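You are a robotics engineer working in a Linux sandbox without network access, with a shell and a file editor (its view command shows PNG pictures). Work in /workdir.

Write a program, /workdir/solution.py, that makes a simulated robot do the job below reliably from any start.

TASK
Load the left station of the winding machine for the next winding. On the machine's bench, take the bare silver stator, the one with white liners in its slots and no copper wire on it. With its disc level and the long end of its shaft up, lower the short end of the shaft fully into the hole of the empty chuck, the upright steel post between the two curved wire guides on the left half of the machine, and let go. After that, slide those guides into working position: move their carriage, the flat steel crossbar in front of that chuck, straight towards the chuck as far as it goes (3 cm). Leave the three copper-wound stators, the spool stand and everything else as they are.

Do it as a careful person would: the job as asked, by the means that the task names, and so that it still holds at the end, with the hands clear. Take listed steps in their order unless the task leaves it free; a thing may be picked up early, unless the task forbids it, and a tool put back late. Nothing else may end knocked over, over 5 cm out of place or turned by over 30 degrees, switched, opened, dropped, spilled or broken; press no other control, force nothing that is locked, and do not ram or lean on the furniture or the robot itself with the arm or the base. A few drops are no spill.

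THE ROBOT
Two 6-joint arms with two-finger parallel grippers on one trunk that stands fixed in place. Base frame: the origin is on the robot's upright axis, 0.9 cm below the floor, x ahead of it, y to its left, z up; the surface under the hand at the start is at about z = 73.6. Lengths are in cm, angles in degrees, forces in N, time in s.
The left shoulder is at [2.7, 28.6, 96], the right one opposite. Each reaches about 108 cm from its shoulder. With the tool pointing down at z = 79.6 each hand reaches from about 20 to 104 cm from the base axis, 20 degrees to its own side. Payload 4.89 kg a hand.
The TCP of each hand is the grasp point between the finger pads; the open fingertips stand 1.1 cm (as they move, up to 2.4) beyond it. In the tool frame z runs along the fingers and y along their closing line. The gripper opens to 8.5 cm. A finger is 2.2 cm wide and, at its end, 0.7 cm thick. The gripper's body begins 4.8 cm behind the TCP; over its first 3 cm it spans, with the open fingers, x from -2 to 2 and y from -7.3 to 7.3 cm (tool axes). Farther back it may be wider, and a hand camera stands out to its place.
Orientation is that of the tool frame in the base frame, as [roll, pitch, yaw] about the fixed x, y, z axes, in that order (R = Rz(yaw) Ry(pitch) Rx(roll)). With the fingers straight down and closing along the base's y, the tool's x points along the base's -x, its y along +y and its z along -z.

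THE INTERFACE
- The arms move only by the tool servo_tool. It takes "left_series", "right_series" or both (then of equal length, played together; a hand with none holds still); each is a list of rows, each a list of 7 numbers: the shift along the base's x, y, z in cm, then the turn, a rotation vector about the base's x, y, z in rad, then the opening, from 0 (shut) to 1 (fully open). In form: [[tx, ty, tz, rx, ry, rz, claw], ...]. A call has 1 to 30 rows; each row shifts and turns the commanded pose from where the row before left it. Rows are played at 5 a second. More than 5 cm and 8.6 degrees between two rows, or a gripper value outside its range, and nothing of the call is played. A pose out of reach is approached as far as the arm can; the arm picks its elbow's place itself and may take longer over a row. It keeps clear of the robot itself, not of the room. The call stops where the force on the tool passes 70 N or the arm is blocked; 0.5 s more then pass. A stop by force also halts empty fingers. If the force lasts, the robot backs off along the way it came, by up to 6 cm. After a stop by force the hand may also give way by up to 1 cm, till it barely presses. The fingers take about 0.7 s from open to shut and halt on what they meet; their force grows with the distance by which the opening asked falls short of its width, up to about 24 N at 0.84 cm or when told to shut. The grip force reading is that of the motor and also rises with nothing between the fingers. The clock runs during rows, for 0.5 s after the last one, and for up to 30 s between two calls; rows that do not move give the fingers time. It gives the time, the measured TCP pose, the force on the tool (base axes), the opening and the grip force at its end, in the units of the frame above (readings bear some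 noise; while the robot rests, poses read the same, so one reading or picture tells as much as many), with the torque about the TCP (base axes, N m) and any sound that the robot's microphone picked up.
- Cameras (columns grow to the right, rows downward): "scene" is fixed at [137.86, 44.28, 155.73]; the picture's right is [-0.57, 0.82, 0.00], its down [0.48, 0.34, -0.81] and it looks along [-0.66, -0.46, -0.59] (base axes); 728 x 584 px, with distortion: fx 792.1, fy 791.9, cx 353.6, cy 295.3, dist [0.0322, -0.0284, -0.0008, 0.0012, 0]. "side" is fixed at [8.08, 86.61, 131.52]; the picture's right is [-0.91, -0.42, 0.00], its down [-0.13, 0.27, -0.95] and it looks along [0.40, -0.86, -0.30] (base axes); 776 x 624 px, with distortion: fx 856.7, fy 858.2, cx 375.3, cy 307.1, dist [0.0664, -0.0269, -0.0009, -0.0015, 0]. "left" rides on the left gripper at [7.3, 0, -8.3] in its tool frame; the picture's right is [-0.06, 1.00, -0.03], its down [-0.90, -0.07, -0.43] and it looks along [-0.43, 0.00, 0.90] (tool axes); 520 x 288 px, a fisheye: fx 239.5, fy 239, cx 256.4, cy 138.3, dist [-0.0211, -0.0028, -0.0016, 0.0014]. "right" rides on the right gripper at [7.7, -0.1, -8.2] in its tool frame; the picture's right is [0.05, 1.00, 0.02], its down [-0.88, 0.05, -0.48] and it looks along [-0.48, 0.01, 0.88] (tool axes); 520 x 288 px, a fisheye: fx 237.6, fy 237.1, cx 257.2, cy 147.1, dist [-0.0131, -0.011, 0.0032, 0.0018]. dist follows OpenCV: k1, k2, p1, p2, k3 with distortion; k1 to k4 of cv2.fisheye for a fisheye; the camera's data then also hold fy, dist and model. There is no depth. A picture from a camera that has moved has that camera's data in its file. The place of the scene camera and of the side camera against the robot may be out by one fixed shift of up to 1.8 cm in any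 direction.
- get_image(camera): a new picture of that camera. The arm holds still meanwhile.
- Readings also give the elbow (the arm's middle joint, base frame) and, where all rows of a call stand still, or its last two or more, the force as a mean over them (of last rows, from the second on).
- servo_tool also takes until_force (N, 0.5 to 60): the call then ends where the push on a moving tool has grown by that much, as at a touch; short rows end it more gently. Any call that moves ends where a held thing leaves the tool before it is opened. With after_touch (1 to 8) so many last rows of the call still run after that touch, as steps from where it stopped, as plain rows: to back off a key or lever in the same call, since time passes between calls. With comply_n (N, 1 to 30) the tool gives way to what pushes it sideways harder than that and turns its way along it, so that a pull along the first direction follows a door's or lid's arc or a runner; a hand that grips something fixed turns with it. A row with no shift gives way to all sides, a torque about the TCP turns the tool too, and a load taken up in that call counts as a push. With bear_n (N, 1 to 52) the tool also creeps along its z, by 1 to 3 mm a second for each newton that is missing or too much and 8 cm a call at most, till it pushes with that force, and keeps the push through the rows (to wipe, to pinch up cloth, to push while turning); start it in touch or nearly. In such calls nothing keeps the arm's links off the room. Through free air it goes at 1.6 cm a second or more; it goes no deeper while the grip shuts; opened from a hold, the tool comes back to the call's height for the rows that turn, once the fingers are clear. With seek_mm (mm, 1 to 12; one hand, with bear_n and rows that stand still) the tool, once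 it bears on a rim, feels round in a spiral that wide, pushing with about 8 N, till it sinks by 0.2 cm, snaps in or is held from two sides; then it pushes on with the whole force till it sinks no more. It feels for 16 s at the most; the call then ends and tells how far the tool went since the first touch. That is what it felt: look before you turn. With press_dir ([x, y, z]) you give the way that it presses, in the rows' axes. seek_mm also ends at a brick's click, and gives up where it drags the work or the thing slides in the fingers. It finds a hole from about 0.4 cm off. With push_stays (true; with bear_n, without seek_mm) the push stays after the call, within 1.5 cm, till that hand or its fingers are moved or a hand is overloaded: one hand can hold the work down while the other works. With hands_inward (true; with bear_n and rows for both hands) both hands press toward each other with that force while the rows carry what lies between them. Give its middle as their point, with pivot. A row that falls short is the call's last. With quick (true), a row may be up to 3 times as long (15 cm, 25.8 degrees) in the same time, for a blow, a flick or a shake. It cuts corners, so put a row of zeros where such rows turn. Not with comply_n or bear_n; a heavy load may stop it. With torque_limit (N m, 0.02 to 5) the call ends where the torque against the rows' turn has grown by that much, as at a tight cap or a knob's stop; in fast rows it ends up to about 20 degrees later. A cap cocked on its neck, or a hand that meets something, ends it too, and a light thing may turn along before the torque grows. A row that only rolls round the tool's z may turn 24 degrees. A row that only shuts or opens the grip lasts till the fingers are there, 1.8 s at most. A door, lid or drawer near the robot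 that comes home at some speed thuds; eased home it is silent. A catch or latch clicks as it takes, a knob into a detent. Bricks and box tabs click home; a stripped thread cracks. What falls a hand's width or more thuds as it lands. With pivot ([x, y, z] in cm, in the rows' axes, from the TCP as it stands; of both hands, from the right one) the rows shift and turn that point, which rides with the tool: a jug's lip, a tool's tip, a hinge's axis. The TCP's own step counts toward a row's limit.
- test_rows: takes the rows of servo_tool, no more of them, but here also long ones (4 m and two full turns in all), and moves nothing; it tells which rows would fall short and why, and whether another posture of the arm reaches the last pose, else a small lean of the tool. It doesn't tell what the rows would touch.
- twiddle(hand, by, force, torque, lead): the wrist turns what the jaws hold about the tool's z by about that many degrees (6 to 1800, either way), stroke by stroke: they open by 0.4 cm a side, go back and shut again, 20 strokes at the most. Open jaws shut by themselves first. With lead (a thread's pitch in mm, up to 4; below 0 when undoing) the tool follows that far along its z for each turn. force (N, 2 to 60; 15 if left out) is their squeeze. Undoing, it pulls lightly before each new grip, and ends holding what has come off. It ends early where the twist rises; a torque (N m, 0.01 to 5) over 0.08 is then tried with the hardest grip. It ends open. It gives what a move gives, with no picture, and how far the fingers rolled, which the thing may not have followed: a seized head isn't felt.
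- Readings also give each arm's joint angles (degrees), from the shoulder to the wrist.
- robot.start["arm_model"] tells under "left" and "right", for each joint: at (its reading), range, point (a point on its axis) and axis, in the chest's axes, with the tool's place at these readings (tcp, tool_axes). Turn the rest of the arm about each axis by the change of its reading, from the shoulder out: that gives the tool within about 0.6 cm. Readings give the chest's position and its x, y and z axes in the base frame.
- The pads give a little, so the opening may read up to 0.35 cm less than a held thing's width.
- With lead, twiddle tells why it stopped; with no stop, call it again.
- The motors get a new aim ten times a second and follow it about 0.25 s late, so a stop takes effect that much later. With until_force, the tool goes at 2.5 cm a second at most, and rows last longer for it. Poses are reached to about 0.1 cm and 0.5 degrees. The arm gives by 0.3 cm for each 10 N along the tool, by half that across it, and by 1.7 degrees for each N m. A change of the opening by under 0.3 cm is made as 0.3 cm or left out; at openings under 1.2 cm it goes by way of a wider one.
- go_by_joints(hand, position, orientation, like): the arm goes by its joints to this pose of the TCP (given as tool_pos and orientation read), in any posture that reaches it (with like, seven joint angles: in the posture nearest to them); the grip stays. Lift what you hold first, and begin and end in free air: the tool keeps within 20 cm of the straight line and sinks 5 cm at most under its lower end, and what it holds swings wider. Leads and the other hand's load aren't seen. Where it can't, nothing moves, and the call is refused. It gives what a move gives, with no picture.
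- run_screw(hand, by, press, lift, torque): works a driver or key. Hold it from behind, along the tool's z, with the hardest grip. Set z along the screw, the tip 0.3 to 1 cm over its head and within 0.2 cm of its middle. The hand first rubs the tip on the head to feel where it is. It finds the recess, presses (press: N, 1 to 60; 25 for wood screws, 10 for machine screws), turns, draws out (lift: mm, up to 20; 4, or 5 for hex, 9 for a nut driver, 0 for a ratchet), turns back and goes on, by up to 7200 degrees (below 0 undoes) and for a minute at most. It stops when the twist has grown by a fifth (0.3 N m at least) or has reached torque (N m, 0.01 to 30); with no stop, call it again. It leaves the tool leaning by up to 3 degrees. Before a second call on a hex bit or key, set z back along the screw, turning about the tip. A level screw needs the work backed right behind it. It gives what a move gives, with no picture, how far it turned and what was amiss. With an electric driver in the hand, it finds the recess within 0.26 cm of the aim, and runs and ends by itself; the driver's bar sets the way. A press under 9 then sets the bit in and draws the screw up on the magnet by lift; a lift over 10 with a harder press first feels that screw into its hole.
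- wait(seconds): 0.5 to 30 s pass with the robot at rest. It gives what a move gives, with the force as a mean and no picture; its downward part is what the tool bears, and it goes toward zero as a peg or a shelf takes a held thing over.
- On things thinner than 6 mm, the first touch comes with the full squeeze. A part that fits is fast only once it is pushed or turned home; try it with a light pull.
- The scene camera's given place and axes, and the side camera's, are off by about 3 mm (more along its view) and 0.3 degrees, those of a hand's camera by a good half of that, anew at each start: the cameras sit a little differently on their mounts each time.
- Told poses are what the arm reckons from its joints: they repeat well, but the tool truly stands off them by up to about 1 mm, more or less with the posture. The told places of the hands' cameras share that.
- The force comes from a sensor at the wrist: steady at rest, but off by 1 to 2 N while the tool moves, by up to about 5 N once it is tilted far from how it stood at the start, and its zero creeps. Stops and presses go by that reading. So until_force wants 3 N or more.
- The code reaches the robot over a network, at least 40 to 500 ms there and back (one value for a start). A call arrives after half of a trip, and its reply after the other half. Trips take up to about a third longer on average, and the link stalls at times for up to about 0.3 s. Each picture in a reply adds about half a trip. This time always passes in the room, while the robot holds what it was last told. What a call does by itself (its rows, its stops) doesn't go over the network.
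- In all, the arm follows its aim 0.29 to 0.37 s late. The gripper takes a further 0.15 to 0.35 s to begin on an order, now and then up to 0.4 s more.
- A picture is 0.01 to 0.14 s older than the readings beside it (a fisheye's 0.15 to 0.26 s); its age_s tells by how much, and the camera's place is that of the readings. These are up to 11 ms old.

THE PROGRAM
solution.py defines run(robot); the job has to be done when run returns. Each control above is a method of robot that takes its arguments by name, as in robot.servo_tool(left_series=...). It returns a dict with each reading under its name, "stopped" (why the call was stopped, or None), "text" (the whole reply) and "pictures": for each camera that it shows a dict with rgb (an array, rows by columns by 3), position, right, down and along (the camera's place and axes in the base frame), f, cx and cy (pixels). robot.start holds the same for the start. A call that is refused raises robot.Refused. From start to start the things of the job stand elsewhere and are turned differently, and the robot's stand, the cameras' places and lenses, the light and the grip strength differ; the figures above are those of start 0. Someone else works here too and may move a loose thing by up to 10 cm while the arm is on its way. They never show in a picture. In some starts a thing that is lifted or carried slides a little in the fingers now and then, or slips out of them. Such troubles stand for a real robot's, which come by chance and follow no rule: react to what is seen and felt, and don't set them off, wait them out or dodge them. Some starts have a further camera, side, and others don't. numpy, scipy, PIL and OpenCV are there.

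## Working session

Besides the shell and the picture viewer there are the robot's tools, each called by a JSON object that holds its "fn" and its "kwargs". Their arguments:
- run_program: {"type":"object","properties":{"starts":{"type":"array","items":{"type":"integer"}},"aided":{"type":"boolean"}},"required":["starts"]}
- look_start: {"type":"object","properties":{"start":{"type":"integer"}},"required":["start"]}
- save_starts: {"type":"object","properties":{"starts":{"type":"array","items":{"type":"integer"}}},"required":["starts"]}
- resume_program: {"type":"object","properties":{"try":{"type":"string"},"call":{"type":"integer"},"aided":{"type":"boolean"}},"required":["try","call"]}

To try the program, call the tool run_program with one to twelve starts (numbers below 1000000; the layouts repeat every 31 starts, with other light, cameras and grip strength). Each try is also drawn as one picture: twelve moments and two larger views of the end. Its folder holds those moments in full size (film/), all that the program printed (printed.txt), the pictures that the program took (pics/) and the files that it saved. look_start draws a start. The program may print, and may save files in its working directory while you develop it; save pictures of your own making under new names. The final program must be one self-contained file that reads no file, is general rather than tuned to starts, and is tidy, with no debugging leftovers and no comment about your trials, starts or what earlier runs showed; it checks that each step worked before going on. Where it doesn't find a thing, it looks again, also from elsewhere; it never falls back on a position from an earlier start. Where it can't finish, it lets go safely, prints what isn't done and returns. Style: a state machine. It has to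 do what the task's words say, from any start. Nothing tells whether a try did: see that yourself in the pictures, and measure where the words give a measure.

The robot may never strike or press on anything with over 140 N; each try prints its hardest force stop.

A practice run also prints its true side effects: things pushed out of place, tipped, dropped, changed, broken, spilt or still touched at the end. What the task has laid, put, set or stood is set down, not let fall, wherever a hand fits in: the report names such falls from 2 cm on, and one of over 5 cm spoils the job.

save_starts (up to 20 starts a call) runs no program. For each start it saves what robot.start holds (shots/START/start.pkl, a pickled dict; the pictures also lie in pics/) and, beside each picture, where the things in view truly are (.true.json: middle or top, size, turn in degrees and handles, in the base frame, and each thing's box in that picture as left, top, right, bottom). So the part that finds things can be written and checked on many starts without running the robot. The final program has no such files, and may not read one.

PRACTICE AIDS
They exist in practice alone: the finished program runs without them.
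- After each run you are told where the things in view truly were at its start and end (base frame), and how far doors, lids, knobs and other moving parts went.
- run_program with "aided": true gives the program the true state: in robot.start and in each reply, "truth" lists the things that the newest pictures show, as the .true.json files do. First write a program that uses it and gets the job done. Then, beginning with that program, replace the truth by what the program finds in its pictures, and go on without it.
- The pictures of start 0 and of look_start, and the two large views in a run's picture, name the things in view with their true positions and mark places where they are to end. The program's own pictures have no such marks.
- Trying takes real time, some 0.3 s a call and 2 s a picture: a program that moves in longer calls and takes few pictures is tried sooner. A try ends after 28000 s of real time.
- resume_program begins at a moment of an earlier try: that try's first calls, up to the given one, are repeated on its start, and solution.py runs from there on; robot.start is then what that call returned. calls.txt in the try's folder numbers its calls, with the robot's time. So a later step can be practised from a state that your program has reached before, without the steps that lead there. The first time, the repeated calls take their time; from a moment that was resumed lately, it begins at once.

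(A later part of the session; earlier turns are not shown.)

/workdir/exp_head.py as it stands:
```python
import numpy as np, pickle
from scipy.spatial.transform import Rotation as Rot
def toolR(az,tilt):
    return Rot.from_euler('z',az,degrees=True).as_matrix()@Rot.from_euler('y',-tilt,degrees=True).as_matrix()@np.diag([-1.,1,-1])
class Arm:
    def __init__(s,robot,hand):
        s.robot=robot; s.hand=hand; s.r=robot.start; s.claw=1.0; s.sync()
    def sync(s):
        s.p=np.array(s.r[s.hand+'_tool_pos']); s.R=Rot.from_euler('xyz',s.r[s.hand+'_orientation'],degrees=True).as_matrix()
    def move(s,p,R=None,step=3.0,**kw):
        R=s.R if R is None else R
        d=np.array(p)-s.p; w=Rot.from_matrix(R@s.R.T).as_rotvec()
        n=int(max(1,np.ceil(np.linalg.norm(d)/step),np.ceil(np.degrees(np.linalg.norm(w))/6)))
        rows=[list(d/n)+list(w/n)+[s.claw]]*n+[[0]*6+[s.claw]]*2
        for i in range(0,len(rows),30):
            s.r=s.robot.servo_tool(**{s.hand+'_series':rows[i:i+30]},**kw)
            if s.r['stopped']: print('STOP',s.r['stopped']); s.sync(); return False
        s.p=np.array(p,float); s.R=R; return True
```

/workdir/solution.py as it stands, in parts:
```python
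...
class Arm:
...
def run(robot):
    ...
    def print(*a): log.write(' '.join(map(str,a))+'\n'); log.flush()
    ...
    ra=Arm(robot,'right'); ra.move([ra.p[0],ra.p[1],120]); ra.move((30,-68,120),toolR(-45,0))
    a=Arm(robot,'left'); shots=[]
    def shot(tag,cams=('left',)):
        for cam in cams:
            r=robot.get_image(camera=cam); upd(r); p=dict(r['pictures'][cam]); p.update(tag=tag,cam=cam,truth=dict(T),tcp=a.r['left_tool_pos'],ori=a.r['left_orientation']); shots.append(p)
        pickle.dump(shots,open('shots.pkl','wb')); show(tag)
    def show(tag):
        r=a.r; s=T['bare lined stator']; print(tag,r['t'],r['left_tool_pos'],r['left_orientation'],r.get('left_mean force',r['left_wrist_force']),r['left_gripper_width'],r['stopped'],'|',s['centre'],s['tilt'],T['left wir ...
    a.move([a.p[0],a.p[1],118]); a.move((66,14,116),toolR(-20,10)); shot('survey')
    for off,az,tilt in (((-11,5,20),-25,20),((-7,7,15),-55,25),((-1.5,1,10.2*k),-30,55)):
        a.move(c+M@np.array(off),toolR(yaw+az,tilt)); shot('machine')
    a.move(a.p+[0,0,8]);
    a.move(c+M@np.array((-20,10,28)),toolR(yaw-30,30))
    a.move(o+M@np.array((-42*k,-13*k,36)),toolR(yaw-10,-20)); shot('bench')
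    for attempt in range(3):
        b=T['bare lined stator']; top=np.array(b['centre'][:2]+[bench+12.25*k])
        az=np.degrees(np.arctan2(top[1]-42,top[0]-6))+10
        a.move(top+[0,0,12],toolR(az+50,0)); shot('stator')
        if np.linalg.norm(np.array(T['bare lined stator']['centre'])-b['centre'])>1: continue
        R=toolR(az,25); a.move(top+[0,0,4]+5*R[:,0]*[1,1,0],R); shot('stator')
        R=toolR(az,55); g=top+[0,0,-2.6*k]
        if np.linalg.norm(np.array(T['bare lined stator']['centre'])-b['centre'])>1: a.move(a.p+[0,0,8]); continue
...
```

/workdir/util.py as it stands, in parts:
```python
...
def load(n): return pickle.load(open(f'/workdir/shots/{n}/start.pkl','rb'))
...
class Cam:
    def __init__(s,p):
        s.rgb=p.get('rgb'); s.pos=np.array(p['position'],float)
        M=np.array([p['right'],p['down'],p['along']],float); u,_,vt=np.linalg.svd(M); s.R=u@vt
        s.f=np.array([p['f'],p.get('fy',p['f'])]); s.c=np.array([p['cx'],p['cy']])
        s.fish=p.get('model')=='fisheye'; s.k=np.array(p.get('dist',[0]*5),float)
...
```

View /workdir/v/a.png

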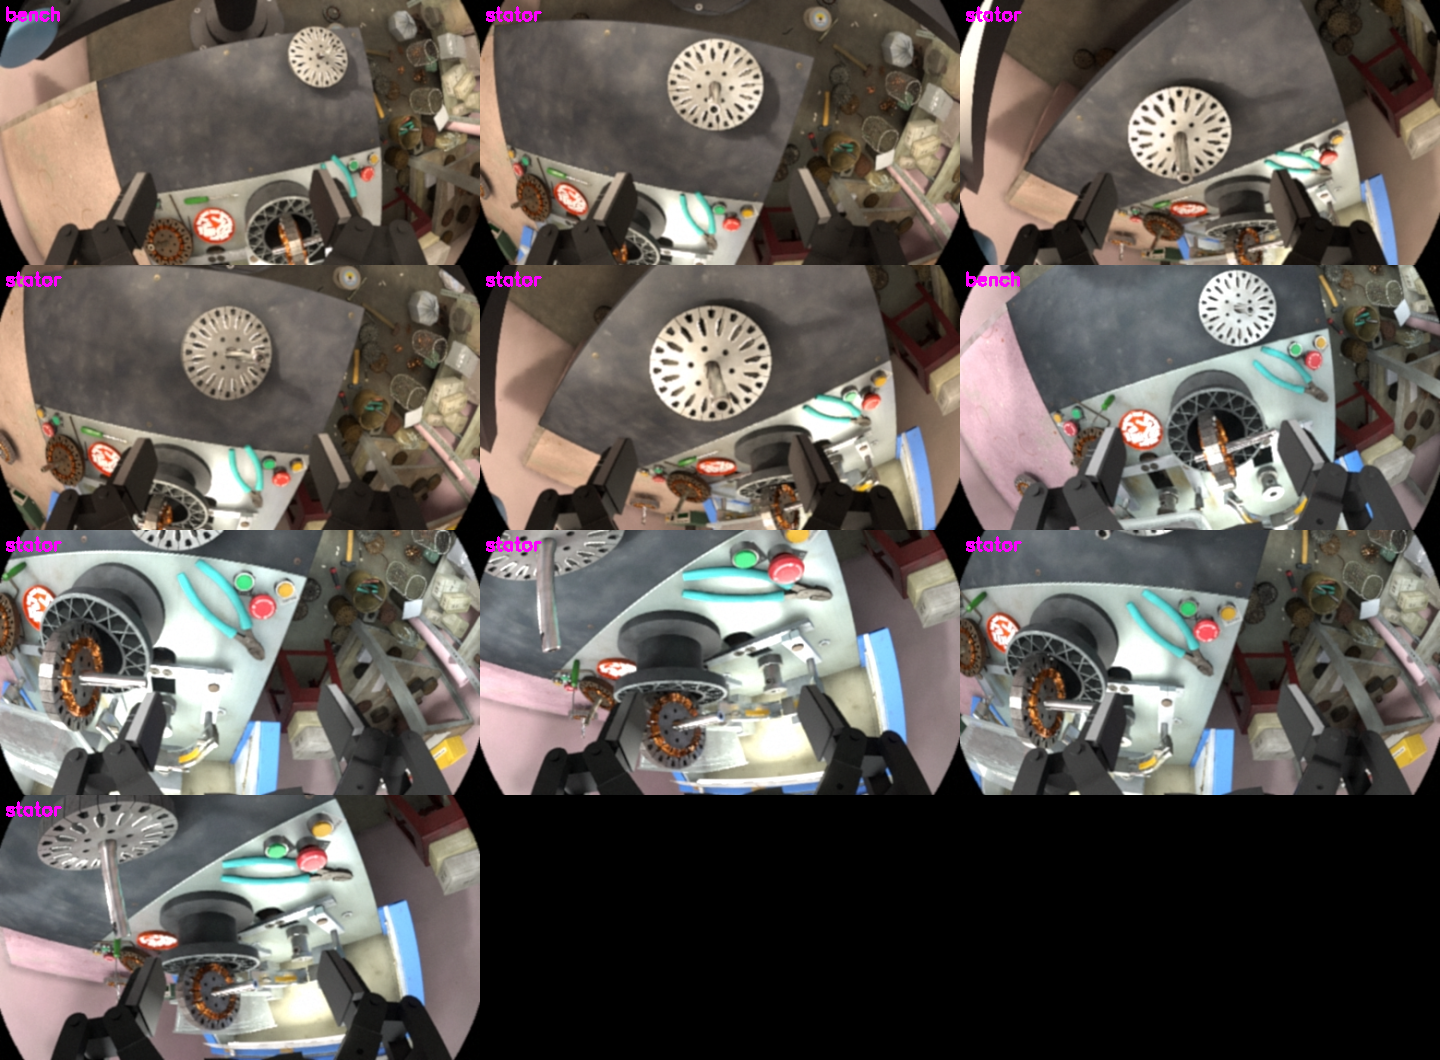

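```bash
cd /workdir; cp solution.py exp_collect.py; mkdir -p src; cat > src/a_geometry.py <<'EOF'
"""Loads the bare stator into the left chuck and slides the wire guides home.

The left hand does the work and finds everything with its own camera. Lengths are in cm.
The shapes of the stator and the machine are nominal: their place, turn and scale are measured.
"""
from collections import namedtuple

import cv2
import numpy as np
from scipy.optimize import least_squares
from scipy.spatial.transform import Rotation

UP = np.array([0.0, 0.0, 1.0])

# Stator frame: origin in the middle of the disc's upper face, z along the long shaft end.
DISC_RADIUS = 6.03
DISC_THICKNESS = 1.8
SHAFT_RADIUS = 0.7
SHAFT_TOP = 7.25
SHAFT_FOOT = -5.0
OUTER_SLOT_RING = 5.25
LINED_SLOT_RING = 4.1
HOLE_RING = 2.0
SLOTS = 16
RESTING_LEAN = 26.0             # degrees, lying on the short shaft end and the rim

# Station frame: origin on the bench under the chuck, x along the carriage's way, z up.
CHUCK_HEIGHT = 7.15
BORE_RADIUS = 0.76
BORE_DEPTH = 2.68
BAR_X = -10.85                  # middle of the crossbar, drawn back
BAR_HALF_WIDTH = 1.2
BAR_TOP = 1.7
STROKE = 2.87


# ---------------------------------------------------------------- geometry

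def unit(vector):
    return vector / np.linalg.norm(vector)


def turn(rotvec):
    return Rotation.from_rotvec(rotvec).as_matrix()


def yawed(degrees):
    return turn(UP * np.radians(degrees))


def angle_between(a, b):
    return np.degrees(np.arctan2(np.linalg.norm(np.cross(a, b)), a @ b))


def turn_onto(a, b):
    """The shortest rotation that takes direction a to direction b."""
    axis = np.cross(a, b)
    return turn(axis / (np.linalg.norm(axis) + 1e-12) * np.radians(angle_between(a, b)))


def ring(radius, count, z=0.0, phase=0.0):
    angles = (np.arange(count) + phase) * 2 * np.pi / count
    return np.c_[radius * np.cos(angles), radius * np.sin(angles), np.full(count, z)]


def grid(xs, ys, z):
    x, y = np.meshgrid(xs, ys, indexing="ij")
    return np.stack([x, y, np.full(x.shape, z)], axis=-1).astype(float)


class Pose:
    """A frame within the base frame: place p, axes R (as columns) and scale k."""

    def __init__(self, p, R, k=1.0):
        self.p, self.R, self.k = np.array(p, float), np.array(R, float), float(k)

    @property
    def axis(self):
        return self.R[:, 2]

    @property
    def yaw(self):
        return np.degrees(np.arctan2(self.R[1, 0], self.R[0, 0]))

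    def at(self, points):
        return self.p + self.k * np.asarray(points, float) @ self.R.T

    def local(self, points):
        return (np.asarray(points, float) - self.p) @ self.R / self.k

    def shifted(self, by):
        return Pose(self.p + by, self.R, self.k)

    def turned(self, rotation, pivot):
        return Pose(pivot + rotation @ (self.p - pivot), rotation @ self.R, self.k)

    def carried(self, old, new):
        """This pose after riding along with a frame that goes from old to new."""
        return self.turned(new.R @ old.R.T, old.p).shifted(new.p - old.p)


EOF
cat > src/b_vision.py <<'EOF'
# ---------------------------------------------------------------- fitting shapes to pictures

class View:
    """A picture of the hand's fisheye camera."""

    def __init__(self, picture):
        self.rgb = np.asarray(picture["rgb"], np.float32)
        self.grey = self.rgb.mean(axis=2)
        self.position = np.array(picture["position"], float)
        self.axes = np.array([picture["right"], picture["down"], picture["along"]], float)
        self.focal = np.array([picture["f"], picture.get("fy", picture["f"])])
        self.centre = np.array([picture["cx"], picture["cy"]])
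        self.lens = np.r_[np.asarray(picture.get("dist", [0.0]), float)[::-1], 1.0]

    def project(self, points):
        q = (points - self.position) @ self.axes.T
        radius = np.hypot(q[..., 0], q[..., 1]) + 1e-9
        angle = np.minimum(np.arctan2(radius, q[..., 2]), 1.4)
        bent = angle * np.polyval(self.lens, angle * angle)
        return q[..., :2] * (bent / radius)[..., None] * self.focal + self.centre

    def shows(self, points):
        pixels = self.project(points)
        return ((pixels >= 0) & (pixels <= np.array(self.grey.shape[::-1]) - 1)).all(axis=-1)

    def sample(self, points, colour=False):
        """The picture's values at a two-dimensional array of points."""
        pixels = self.project(points).astype(np.float32)
        return cv2.remap(self.rgb if colour else self.grey, pixels, None, cv2.INTER_LINEAR,
                         borderMode=cv2.BORDER_REPLICATE)


Mark = namedtuple("Mark", "point template")
Sighting = namedtuple("Sighting", "view mark pixel")
CELL = 0.05


def cells(count):
    return (np.arange(count) - (count - 1) / 2) * CELL


def make_mark(point, size, is_dark):
    """A level patch round a point of a part, with the dark shape that lies in it."""
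    patch = grid(cells(round(size[0] / CELL)), cells(round(size[1] / CELL)), 0)
    bright = 1 - is_dark(patch[..., 0], patch[..., 1]).astype(np.float32)
    return Mark(np.array(point, float), cv2.GaussianBlur(bright, (0, 0), 1.5))


def round_mark(point, size, radius):
    return make_mark(point, (size, size), lambda x, y: np.hypot(x, y) < radius)


def sight(view, pose, mark, reach):
    """Looks for a mark within reach of where the pose puts it."""
    if not view.shows(pose.at(mark.point + ring(0.45 * CELL * min(mark.template.shape), 8))).all():
        return None
    margin = round(reach / CELL)
    rows, columns = mark.template.shape
    patch = mark.point + grid(cells(rows + 2 * margin), cells(columns + 2 * margin), 0)
    values = view.sample(pose.at(patch))
    match = cv2.matchTemplate(values - values.mean(), mark.template, cv2.TM_CCOEFF_NORMED)
    contrast = cv2.matchTemplate(values, mark.template, cv2.TM_CCOEFF)
    match[contrast < 0.1 * values.mean() * mark.template.var() * mark.template.size] = 0
    i, j = np.unravel_index(match.argmax(), match.shape)
    if match[i, j] < 0.6 or not (0 < i < 2 * margin and 0 < j < 2 * margin):
        return None
    fine = [(c - a) / (2 * (2 * b - a - c) + 1e-9)
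            for a, b, c in (match[i - 1:i + 2, j], match[i, j - 1:j + 2])]
    offset = CELL * np.array([i - margin + fine[0], j - margin + fine[1], 0])
    return Sighting(view, mark, view.project(pose.at(mark.point + offset)))


def misfit(pose, sightings):
    return np.array([s.view.project(pose.at(s.mark.point)) - s.pixel for s in sightings])


SHIFT, TILT, SPIN, SCALE = [0, 1, 2], [3, 4], [5], [6]


def fit(views, pose, marks, free, reaches):
    """Fits the free parts of a pose to the marks. Gives it and the sightings that agree."""

    def changed(values):
        change = np.zeros(7)
        change[free] = values
        return Pose(pose.at(change[:3]), pose.R @ turn(0.1 * change[3:6]),
                    pose.k * (1 + 0.1 * change[6]))

    for reach in reaches:
        seen = [s for v in views for m in marks if (s := sight(v, pose, m, reach))]
        if 2 * len(seen) <= len(free):
            return pose, []
        pose = changed(least_squares(
            lambda values: np.r_[misfit(changed(values), seen).ravel(), 0.02 * values],
            np.zeros(len(free)), loss="soft_l1", f_scale=0.3, max_nfev=40).x)
    errors = np.linalg.norm(misfit(pose, seen), axis=1)
    return pose, [s for s, error in zip(seen, errors) if error < 1.2]


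def best_apart(scored, spacing, count):
    """The best of (score, pose) pairs, no two of them closer than spacing."""
    kept = []
    for _, pose in sorted(scored, key=lambda pair: -pair[0]):
        if len(kept) < count and all(np.linalg.norm(pose.p - o.p) > spacing for o in kept):
            kept.append(pose)
    return kept


# ---------------------------------------------------------------- seeing the stator

def outer_slot_mark(point):
    cos, sin = unit(point[:2])

    def is_dark(x, y):
        outward, across = cos * x + sin * y, cos * y - sin * x
        return (abs(outward) < 0.36) & (abs(across) < 0.28 + 0.15 * outward)

    return make_mark(point, (1.1, 1.1), is_dark)


STATOR_MARKS = ([outer_slot_mark(p) for p in ring(OUTER_SLOT_RING, SLOTS, phase=0.5)]
                + [round_mark(p, 1.0, 0.27) for p in ring(HOLE_RING, 6)])


def slot_wave(view, centres, axes, k):
    """How well both rings of slots show round each centre; the phase gives the disc's turn."""
    count = 4 * SLOTS
    rings = np.r_[ring(OUTER_SLOT_RING, count), ring(LINED_SLOT_RING, count)]
    values = np.log(view.sample(centres[:, None] + k * rings @ axes.T) + 30).reshape(-1, 2, count)
    ripple = values - np.roll(values, 2, axis=2)
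    ripple /= np.sqrt(2 * (ripple ** 2).mean(axis=2, keepdims=True)) + 0.05
    return (ripple[:, 0] - ripple[:, 1]) @ 1j ** np.arange(count) / count


def spun_to_match(view, pose):
    """The pose turned about the shaft so that slots and holes lie where the view shows them."""
    phase = np.degrees(np.angle(slot_wave(view, pose.p[None], pose.R, pose.k)[0]))
    options = [Pose(pose.p, pose.R @ yawed((phase + 360 * i) / SLOTS), pose.k)
               for i in range(SLOTS // 2)]
    holes = np.array([option.at(ring(HOLE_RING, 6)) for option in options])
    return options[np.median(view.sample(holes), axis=1).argmin()]


def has_copper(view, pose):
    """Whether the ring of inner slots is markedly redder than the steel hub."""

    def redness(radii):
        rgb = view.sample(pose.at([ring(r, 64) for r in radii]), colour=True)
        return (rgb[..., 0] - rgb[..., 2]) / (rgb[..., 0] + rgb[..., 2] + 30)

    return np.mean(redness((3.3, 3.7, 4.1)) > np.median(redness((1.4, 2.5))) + 0.15) > 0.25


def fit_stator(views, guess, free=SHIFT + TILT + SPIN):
    """The bare stator's pose close to the guess, if every view bears it out."""
    pose, seen = fit(views, guess, STATOR_MARKS, free, (0.6, 0.4, 0.25, 0.25))
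    for view in views:
        radii = np.array([np.linalg.norm(s.mark.point) for s in seen if s.view is view])
        if len(radii) < 12 or np.sum(radii < LINED_SLOT_RING) < 3 or has_copper(view, pose):
            return None
    return pose


def search_stator(view, centres, normals, k):
    """The bare stator, given candidates for its face's centre and normal."""
    scored = []
    for normal in normals if len(centres) else []:
        axes = turn_onto(UP, normal)
        strength = abs(slot_wave(view, centres, axes, k))
        scored += [(strength[i], Pose(centres[i], axes, k))
                   for i in np.argsort(-strength)[:20] if strength[i] > 0.3]
    for guess in best_apart(scored, 0.5, 8):
        if pose := fit_stator([view], spun_to_match(view, guess)):
            return pose
    return None


def leaning(degrees, count):
    return list(ring(np.sin(np.radians(degrees)), count, np.cos(np.radians(degrees))))


def find_stator(view, station, k, height=0.0):
    """Searches the view for the bare stator, standing or leaning at a height over the bench."""
    plane = station.at(grid(np.arange(-68, 14, 0.3), np.arange(-70, 24, 0.3), height - SHAFT_FOOT))
    image = np.log(view.sample(plane) + 30)
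    detail = np.minimum(abs(image - cv2.GaussianBlur(image, (0, 0), 2)), 0.15)
    detail = cv2.GaussianBlur(detail, (0, 0), 3)
    steps = np.rint(ring(4.6 / 0.3, 12)[:, :2]).astype(int)
    all_round = np.sort([np.roll(detail, tuple(step), axis=(0, 1)) for step in steps], axis=0)[1]
    likely = np.argsort(-(all_round * view.shows(plane)).ravel())[:5000]
    normals = [UP] + leaning(RESTING_LEAN / 2, 6) + leaning(RESTING_LEAN, 16)
    return search_stator(view, plane.reshape(-1, 3)[likely], normals, k)


def track_stator(view, guess):
    """The stator's pose, if it is within a centimetre or two of the guess."""
    if pose := fit_stator([view], guess):
        return pose
    steps = np.arange(-1.8, 1.81, 0.3)
    centres = guess.at([grid(steps, steps, z) for z in np.arange(-2.4, 1.21, 0.2)])
    normals = [guess.R @ n for n in [UP] + leaning(5, 6) + leaning(10, 12)]
    return search_stator(view, centres.reshape(-1, 3), normals, guess.k)


# ---------------------------------------------------------------- seeing the station

SLOT_END, SLOT_ARC, SLOT_HALF_WIDTH = -3.4, -12.8, 2.33    # the carriage's slot in the bench
BENCH_HEIGHT = 72.5

BORE_MARK = round_mark((0, 0, CHUCK_HEIGHT), 2.5, BORE_RADIUS)
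BENCH_MARKS = [
    make_mark((SLOT_END, SLOT_HALF_WIDTH, 0), (1.6, 1.6), lambda x, y: (x < 0) & (y < 0)),
    make_mark((SLOT_END, -SLOT_HALF_WIDTH, 0), (1.6, 1.6), lambda x, y: (x < 0) & (y > 0)),
    make_mark((SLOT_ARC - 1.8, 0, 0), (2.6, 5.4),
              lambda x, y: np.hypot(x - 1.8, y) < SLOT_HALF_WIDTH),
]
CARRIAGE_MARKS = [
    make_mark((BAR_X, 0, 1.9), (2.2, 5.0), lambda x, y: np.hypot(x, abs(y) - 1.1) < 0.97),
    round_mark((BAR_X, 9.0, 4.1), 2.6, 1.0),
    round_mark((BAR_X, -9.0, 4.1), 2.6, 1.0),
]


def station_sketch():
    """Points of the station and how bright they look: dark slot and bore in bright steel."""
    parts = [
        (0.0, grid([-4.2, -5.3, -6.4], [-1.4, 0, 1.4], 0)),
        (0.0, [(-14.2, 0, 0), (-13.3, 1.2, 0), (-13.3, -1.2, 0)]),
        (0.4, [(BAR_X, 1.1, BAR_TOP), (BAR_X, -1.1, BAR_TOP), (BAR_X, 9, 4.1)]),
        (0.4, [(0, 0, CHUCK_HEIGHT)] * 3),
        (0.8, grid([-4.2, -5.6, -7], [-3.3, 3.3], 0)),
        (0.7, [(-14.2, 3, 0), (-15.6, 1.8, 0), (-16, 5, 0), (-16, 15, 0)]),
        (0.8, grid([BAR_X], [-3, 3, 4.5], BAR_TOP)),
        (0.9, grid([-8, -3], [5.5, 16], 0)),
        (1.0, ring(1.45, 6, CHUCK_HEIGHT)),
    ]
    points = [np.reshape(part, (-1, 3)) for _, part in parts]
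    return np.vstack(points), np.repeat([level for level, _ in parts], [len(p) for p in points])


def fit_station(views, guess):
    """The station's pose close to the guess, if its open bore and its slot show twice."""
    free = SHIFT + SPIN + SCALE
    pose, seen = fit(views, guess, [BORE_MARK] + BENCH_MARKS + CARRIAGE_MARKS, free, (1.2, 0.8, 0.5))
    bores = sum(s.mark is BORE_MARK for s in seen)
    return pose if bores >= 2 and len(seen) >= 3.5 * len(views) and 0.8 < pose.k < 1.3 else None


def find_station(views):
    """Searches the room ahead of the robot for the station with the empty chuck."""
    points, levels = station_sketch()
    levels = unit(levels - levels.mean())
    scored = []
    for z in np.arange(64.0, 90.0, 1.5):
        places = grid(np.arange(70, 110, 0.7), np.arange(-30, 30, 0.7), z).reshape(-1, 3)
        k = z / BENCH_HEIGHT
        for yaw in range(-15, 16, 6):
            spots = places[:, None] + k * points @ yawed(yaw).T
            score = 0
            for view in views:
                values = view.sample(spots)
                values -= values.mean(axis=1, keepdims=True)
                score = score + values @ levels / (np.linalg.norm(values, axis=1) + 60)
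            scored += [(score[i], Pose(places[i], yawed(yaw), k)) for i in np.argsort(-score)[:5]]
    found = [pose for guess in best_apart(scored, 2.0, 6) if (pose := fit_station(views, guess))]
    leftmost = max((pose.p[1] for pose in found), default=0)
    return next((pose for pose in found if pose.p[1] > leftmost - 10), None)


EOF
cat src/a_geometry.py src/b_vision.py > vis.py
cat > t1.py <<'EOF'
from util import *
import vis, time
from vis import View,Pose,yawed
def tstation(T):
    c=np.array(T['left chuck bore']['top']); k=T['bare lined stator']['size'][0]/12.1; ax=T['left wire guide carriage']['axis']
    return Pose(c-[0,0,4.46*k],yawed(np.degrees(np.arctan2(ax[1],ax[0]))),k)
if __name__=='__main__':
  for d in ('003_start7','003_start8','004_start1','004_start3'):
    S=[p for p in pickle.load(open(f'runs/{d}/shots.pkl','rb')) if p['cam']=='left']
    st=tstation(S[0]['truth']); V=[View(p) for p in S]
    t=time.time(); f=vis.find_station(V[:2]); print(d,'station',f and (f.p-st.p,f.yaw-st.yaw,f.k/st.k),time.time()-t)
    marks=[vis.BORE_MARK]+vis.BENCH_MARKS+vis.CARRIAGE_MARKS
    f,seen=vis.fit(V[:4],st,marks,[0,1,2,5,6],(1,.5,.5)); print(f.p-st.p,f.yaw-st.yaw,f.k/st.k,len(seen))
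    for m in marks:
        g,s=vis.fit(V[:4],st,[m],[0,1,2],(1,.5,.5)); print('   ',m.point,st.local(g.p),len(s))
    last=None
    for p,v in zip(S,V):
        if p['tag'] in('machine',): continue
        t=time.time(); g=last and vis.track_stator(v,last if p['tag'] not in('held','in') else last.carried(tool,Pose(p['tcp'],Rot.from_euler('xyz',p['ori'],degrees=True).as_matrix()))); how='track'
        if not g: g=vis.find_stator(v,st,st.k); how='find'
        b=p['truth']['bare lined stator']
        if g:
            _,seen=vis.fit([v],g,vis.STATOR_MARKS,[0,1,2,3,4,5],(.25,)); last=g; tool=Pose(p['tcp'],Rot.from_euler('xyz',p['ori'],degrees=True).as_matrix())
            print(' ',p['tag'],how,g.at([0,0,1.12])-b['centre'],'tilt %.1f/%d n=%d rms=%.2f t=%.1f'%(vis.angle_between(g.axis,vis.UP),b['tilt'],len(seen),vis.misfit(g,seen).std(),time.time()-t))
        else: print(' ',p['tag'],None)
EOF
python3 t1.py
```

```text
003_start7 station (array([ 0.03, -0.29, -0.86]), np.float64(0.08001939479597242), 1.0075413860838236) 4.108512878417969
[ 0.1  -0.22 -0.91] 0.5738822630632062 1.0117773849325822 11
    [0.   0.   7.15] [ 0.04 -0.25 -0.81] 4
    [-3.4   2.33  0.  ] [ 0.46 -0.32 -0.96] 3
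    [-3.4  -2.33  0.  ] [ 0.43 -0.4  -0.88] 4
    [-14.6   0.    0. ] [ 0.09 -0.28 -0.77] 3
    [-10.85   0.     1.9 ] [-0.12 -0.27 -0.96] 3
    [-10.85   9.     4.1 ] [-0.36 -0.11 -0.75] 2
    [-10.85  -9.     4.1 ] [-0.51  0.03 -0.5 ] 1
  survey None
  stator find [-0.46  0.01 -0.28] tilt 1.3/0 n=22 rms=0.13 t=1.3
  stator track [-0.19 -0.41 -0.4 ] tilt 0.5/0 n=21 rms=0.11 t=0.1
  stator track [-0.4   0.05 -0.63] tilt 0.3/0 n=21 rms=0.15 t=0.1
  pre track [-0.22 -0.05 -0.77] tilt 0.3/0 n=14 rms=0.22 t=0.1
  at track [-0.21 -0.03 -0.83] tilt 0.3/0 n=20 rms=0.32 t=0.1
  shut track [-0.21 -0.02 -0.82] tilt 0.3/0 n=20 rms=0.29 t=0.1
  held track [-0.25  0.05 -0.88] tilt 0.3/0 n=20 rms=0.30 t=0.1
  held track [-0.2   0.06 -0.9 ] tilt 0.5/0 n=20 rms=0.18 t=0.1
  held track [-0.26  0.1  -0.82] tilt 0.6/0 n=20 rms=0.18 t=0.1
  in track [-0.23  0.05 -0.87] tilt 0.6/0 n=20 rms=0.20 t=0.1
  in track [-0.3   0.04 -0.88] tilt 0.3/0 n=20 rms=0.28 t=0.1
  loaded track [-0.64  0.11 -0.55] tilt 0.2/0 n=20 rms=0.14 t=0.1
003_start8 station None 3.2456867694854736
[ 0.01 -0.33 -0.07] -0.010437184737361438 0.9991924181764199 8
    [0.   0.   7.15] [-0.1  -0.22  0.03] 4
    [-3.4   2.33  0.  ] [ 0.42 -0.34 -0.07] 3
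    [-3.4  -2.33  0.  ] [ 0.4  -0.36 -0.04] 3
    [-14.6   0.    0. ] [ 0.27 -0.24  0.1 ] 1
    [-10.85   0.     1.9 ] [-0.03 -0.32 -0.16] 3
    [-10.85   9.     4.1 ] [0. 0. 0.] 0
    [-10.85  -9.     4.1 ] [-0.3  -0.01  0.1 ] 2
  survey find [-0.01 -0.03 -0.19] tilt 0.2/0 n=16 rms=0.08 t=1.3
  stator track [-0.14 -0.11 -0.2 ] tilt 0.5/0 n=21 rms=0.10 t=0.1
  stator track [ 0.05 -0.16 -0.39] tilt 0.4/0 n=21 rms=0.19 t=0.1
  stator track [-0.26 -0.02 -0.46] tilt 0.3/0 n=20 rms=0.10 t=0.1
  pre None
  at track [-0.21 -0.05 -0.58] tilt 0.1/0 n=19 rms=0.28 t=0.1
  shut track [-0.2  -0.13 -0.6 ] tilt 0.1/0 n=19 rms=0.24 t=0.1
  held track [-0.13 -0.04 -0.53] tilt 0.1/0 n=18 rms=0.19 t=0.1
  held track [-0.09 -0.07 -0.54] tilt 0.6/1 n=17 rms=0.26 t=0.9
  held track [-0.13 -0.05 -0.59] tilt 0.5/1 n=18 rms=0.21 t=0.1
  in track [-0.14 -0.05 -0.59] tilt 0.5/1 n=17 rms=0.15 t=0.1
  in track [-0.13 -0.11 -0.57] tilt 0.1/0 n=17 rms=0.21 t=0.1
  loaded track [-0.37 -0.08 -0.27] tilt 0.4/0 n=20 rms=0.13 t=0.1
004_start1 station (array([ 0.72, -0.6 , -1.1 ]), np.float64(-0.05685539270200968), 1.0184372486128737) 3.5753424167633057
[ 0.22 -0.32 -0.21] -0.017929024282087536 0.9996625376166374 9
    [0.   0.   7.15] [-0.18 -0.06  0.11] 4
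    [-3.4   2.33  0.  ] [ 0.37 -0.21  0.02] 3
    [-3.4  -2.33  0.  ] [ 0.38 -0.32 -0.15] 3
    [-14.6   0.    0. ] [ 0.28 -0.28 -0.24] 3
    [-10.85   0.     1.9 ] [-0.05 -0.23 -0.28] 3
    [-10.85   9.     4.1 ] [-0.5  -0.12  0.45] 2
    [-10.85  -9.     4.1 ] [0. 0. 0.] 0
  survey None
  bench find [ 0.01 -0.54  0.03] tilt 0.1/0 n=21 rms=0.12 t=1.3
  stator track [-0.14 -0.17 -0.21] tilt 0.8/0 n=22 rms=0.14 t=0.1
  stator find [-0.14 -0.11 -0.37] tilt 26.8/26 n=20 rms=0.10 t=2.2
  stator track [ 0.04 -0.38 -0.1 ] tilt 26.8/26 n=21 rms=0.10 t=0.1
  stator track [-0.07 -0.13 -0.37] tilt 26.8/26 n=21 rms=0.12 t=0.1
004_start3 station None 3.2585983276367188
[ 0.08 -0.05 -0.24] -0.20631229384225858 0.9894148591847607 7
    [0.   0.   7.15] [ 0.02 -0.02 -0.3 ] 3
    [-3.4   2.33  0.  ] [ 0.5  -0.13 -0.38] 3
    [-3.4  -2.33  0.  ] [ 0.48 -0.12 -0.37] 3
    [-14.6   0.    0. ] [ 0.31 -0.07 -0.31] 2
    [-10.85   0.     1.9 ] [ 0.03 -0.09 -0.46] 3
    [-10.85   9.     4.1 ] [0. 0. 0.] 0
    [-10.85  -9.     4.1 ] [0. 0. 0.] 0
  survey find [-0.01  0.37 -0.31] tilt 0.2/0 n=17 rms=0.07 t=1.3
  bench track [-0.2  -0.05 -0.09] tilt 0.9/0 n=21 rms=0.07 t=0.1
  stator None
  stator None
  stator None
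  stator None
```

```bash
cd /workdir; sed -i 's/        R=s.R if R is None else R/        R=s.R if R is None else R; p=np.array(p,float); s.sync()/' exp_collect.py exp_head.py; sed -i "s/a.move((66,14,116),toolR(-20,10)); shot('survey')/a.move((64,22,116),toolR(-25,10)); shot('survey'); a.move((68,4,116),toolR(-5,10)); shot('survey')/; s/(-42\*k,-13\*k,36)),toolR(yaw-10,-20)/(-48*k,-10*k,34)),toolR(yaw-10,-15)/" exp_collect.py; cp exp_collect.py solution.py
```

```text
(no output)
```

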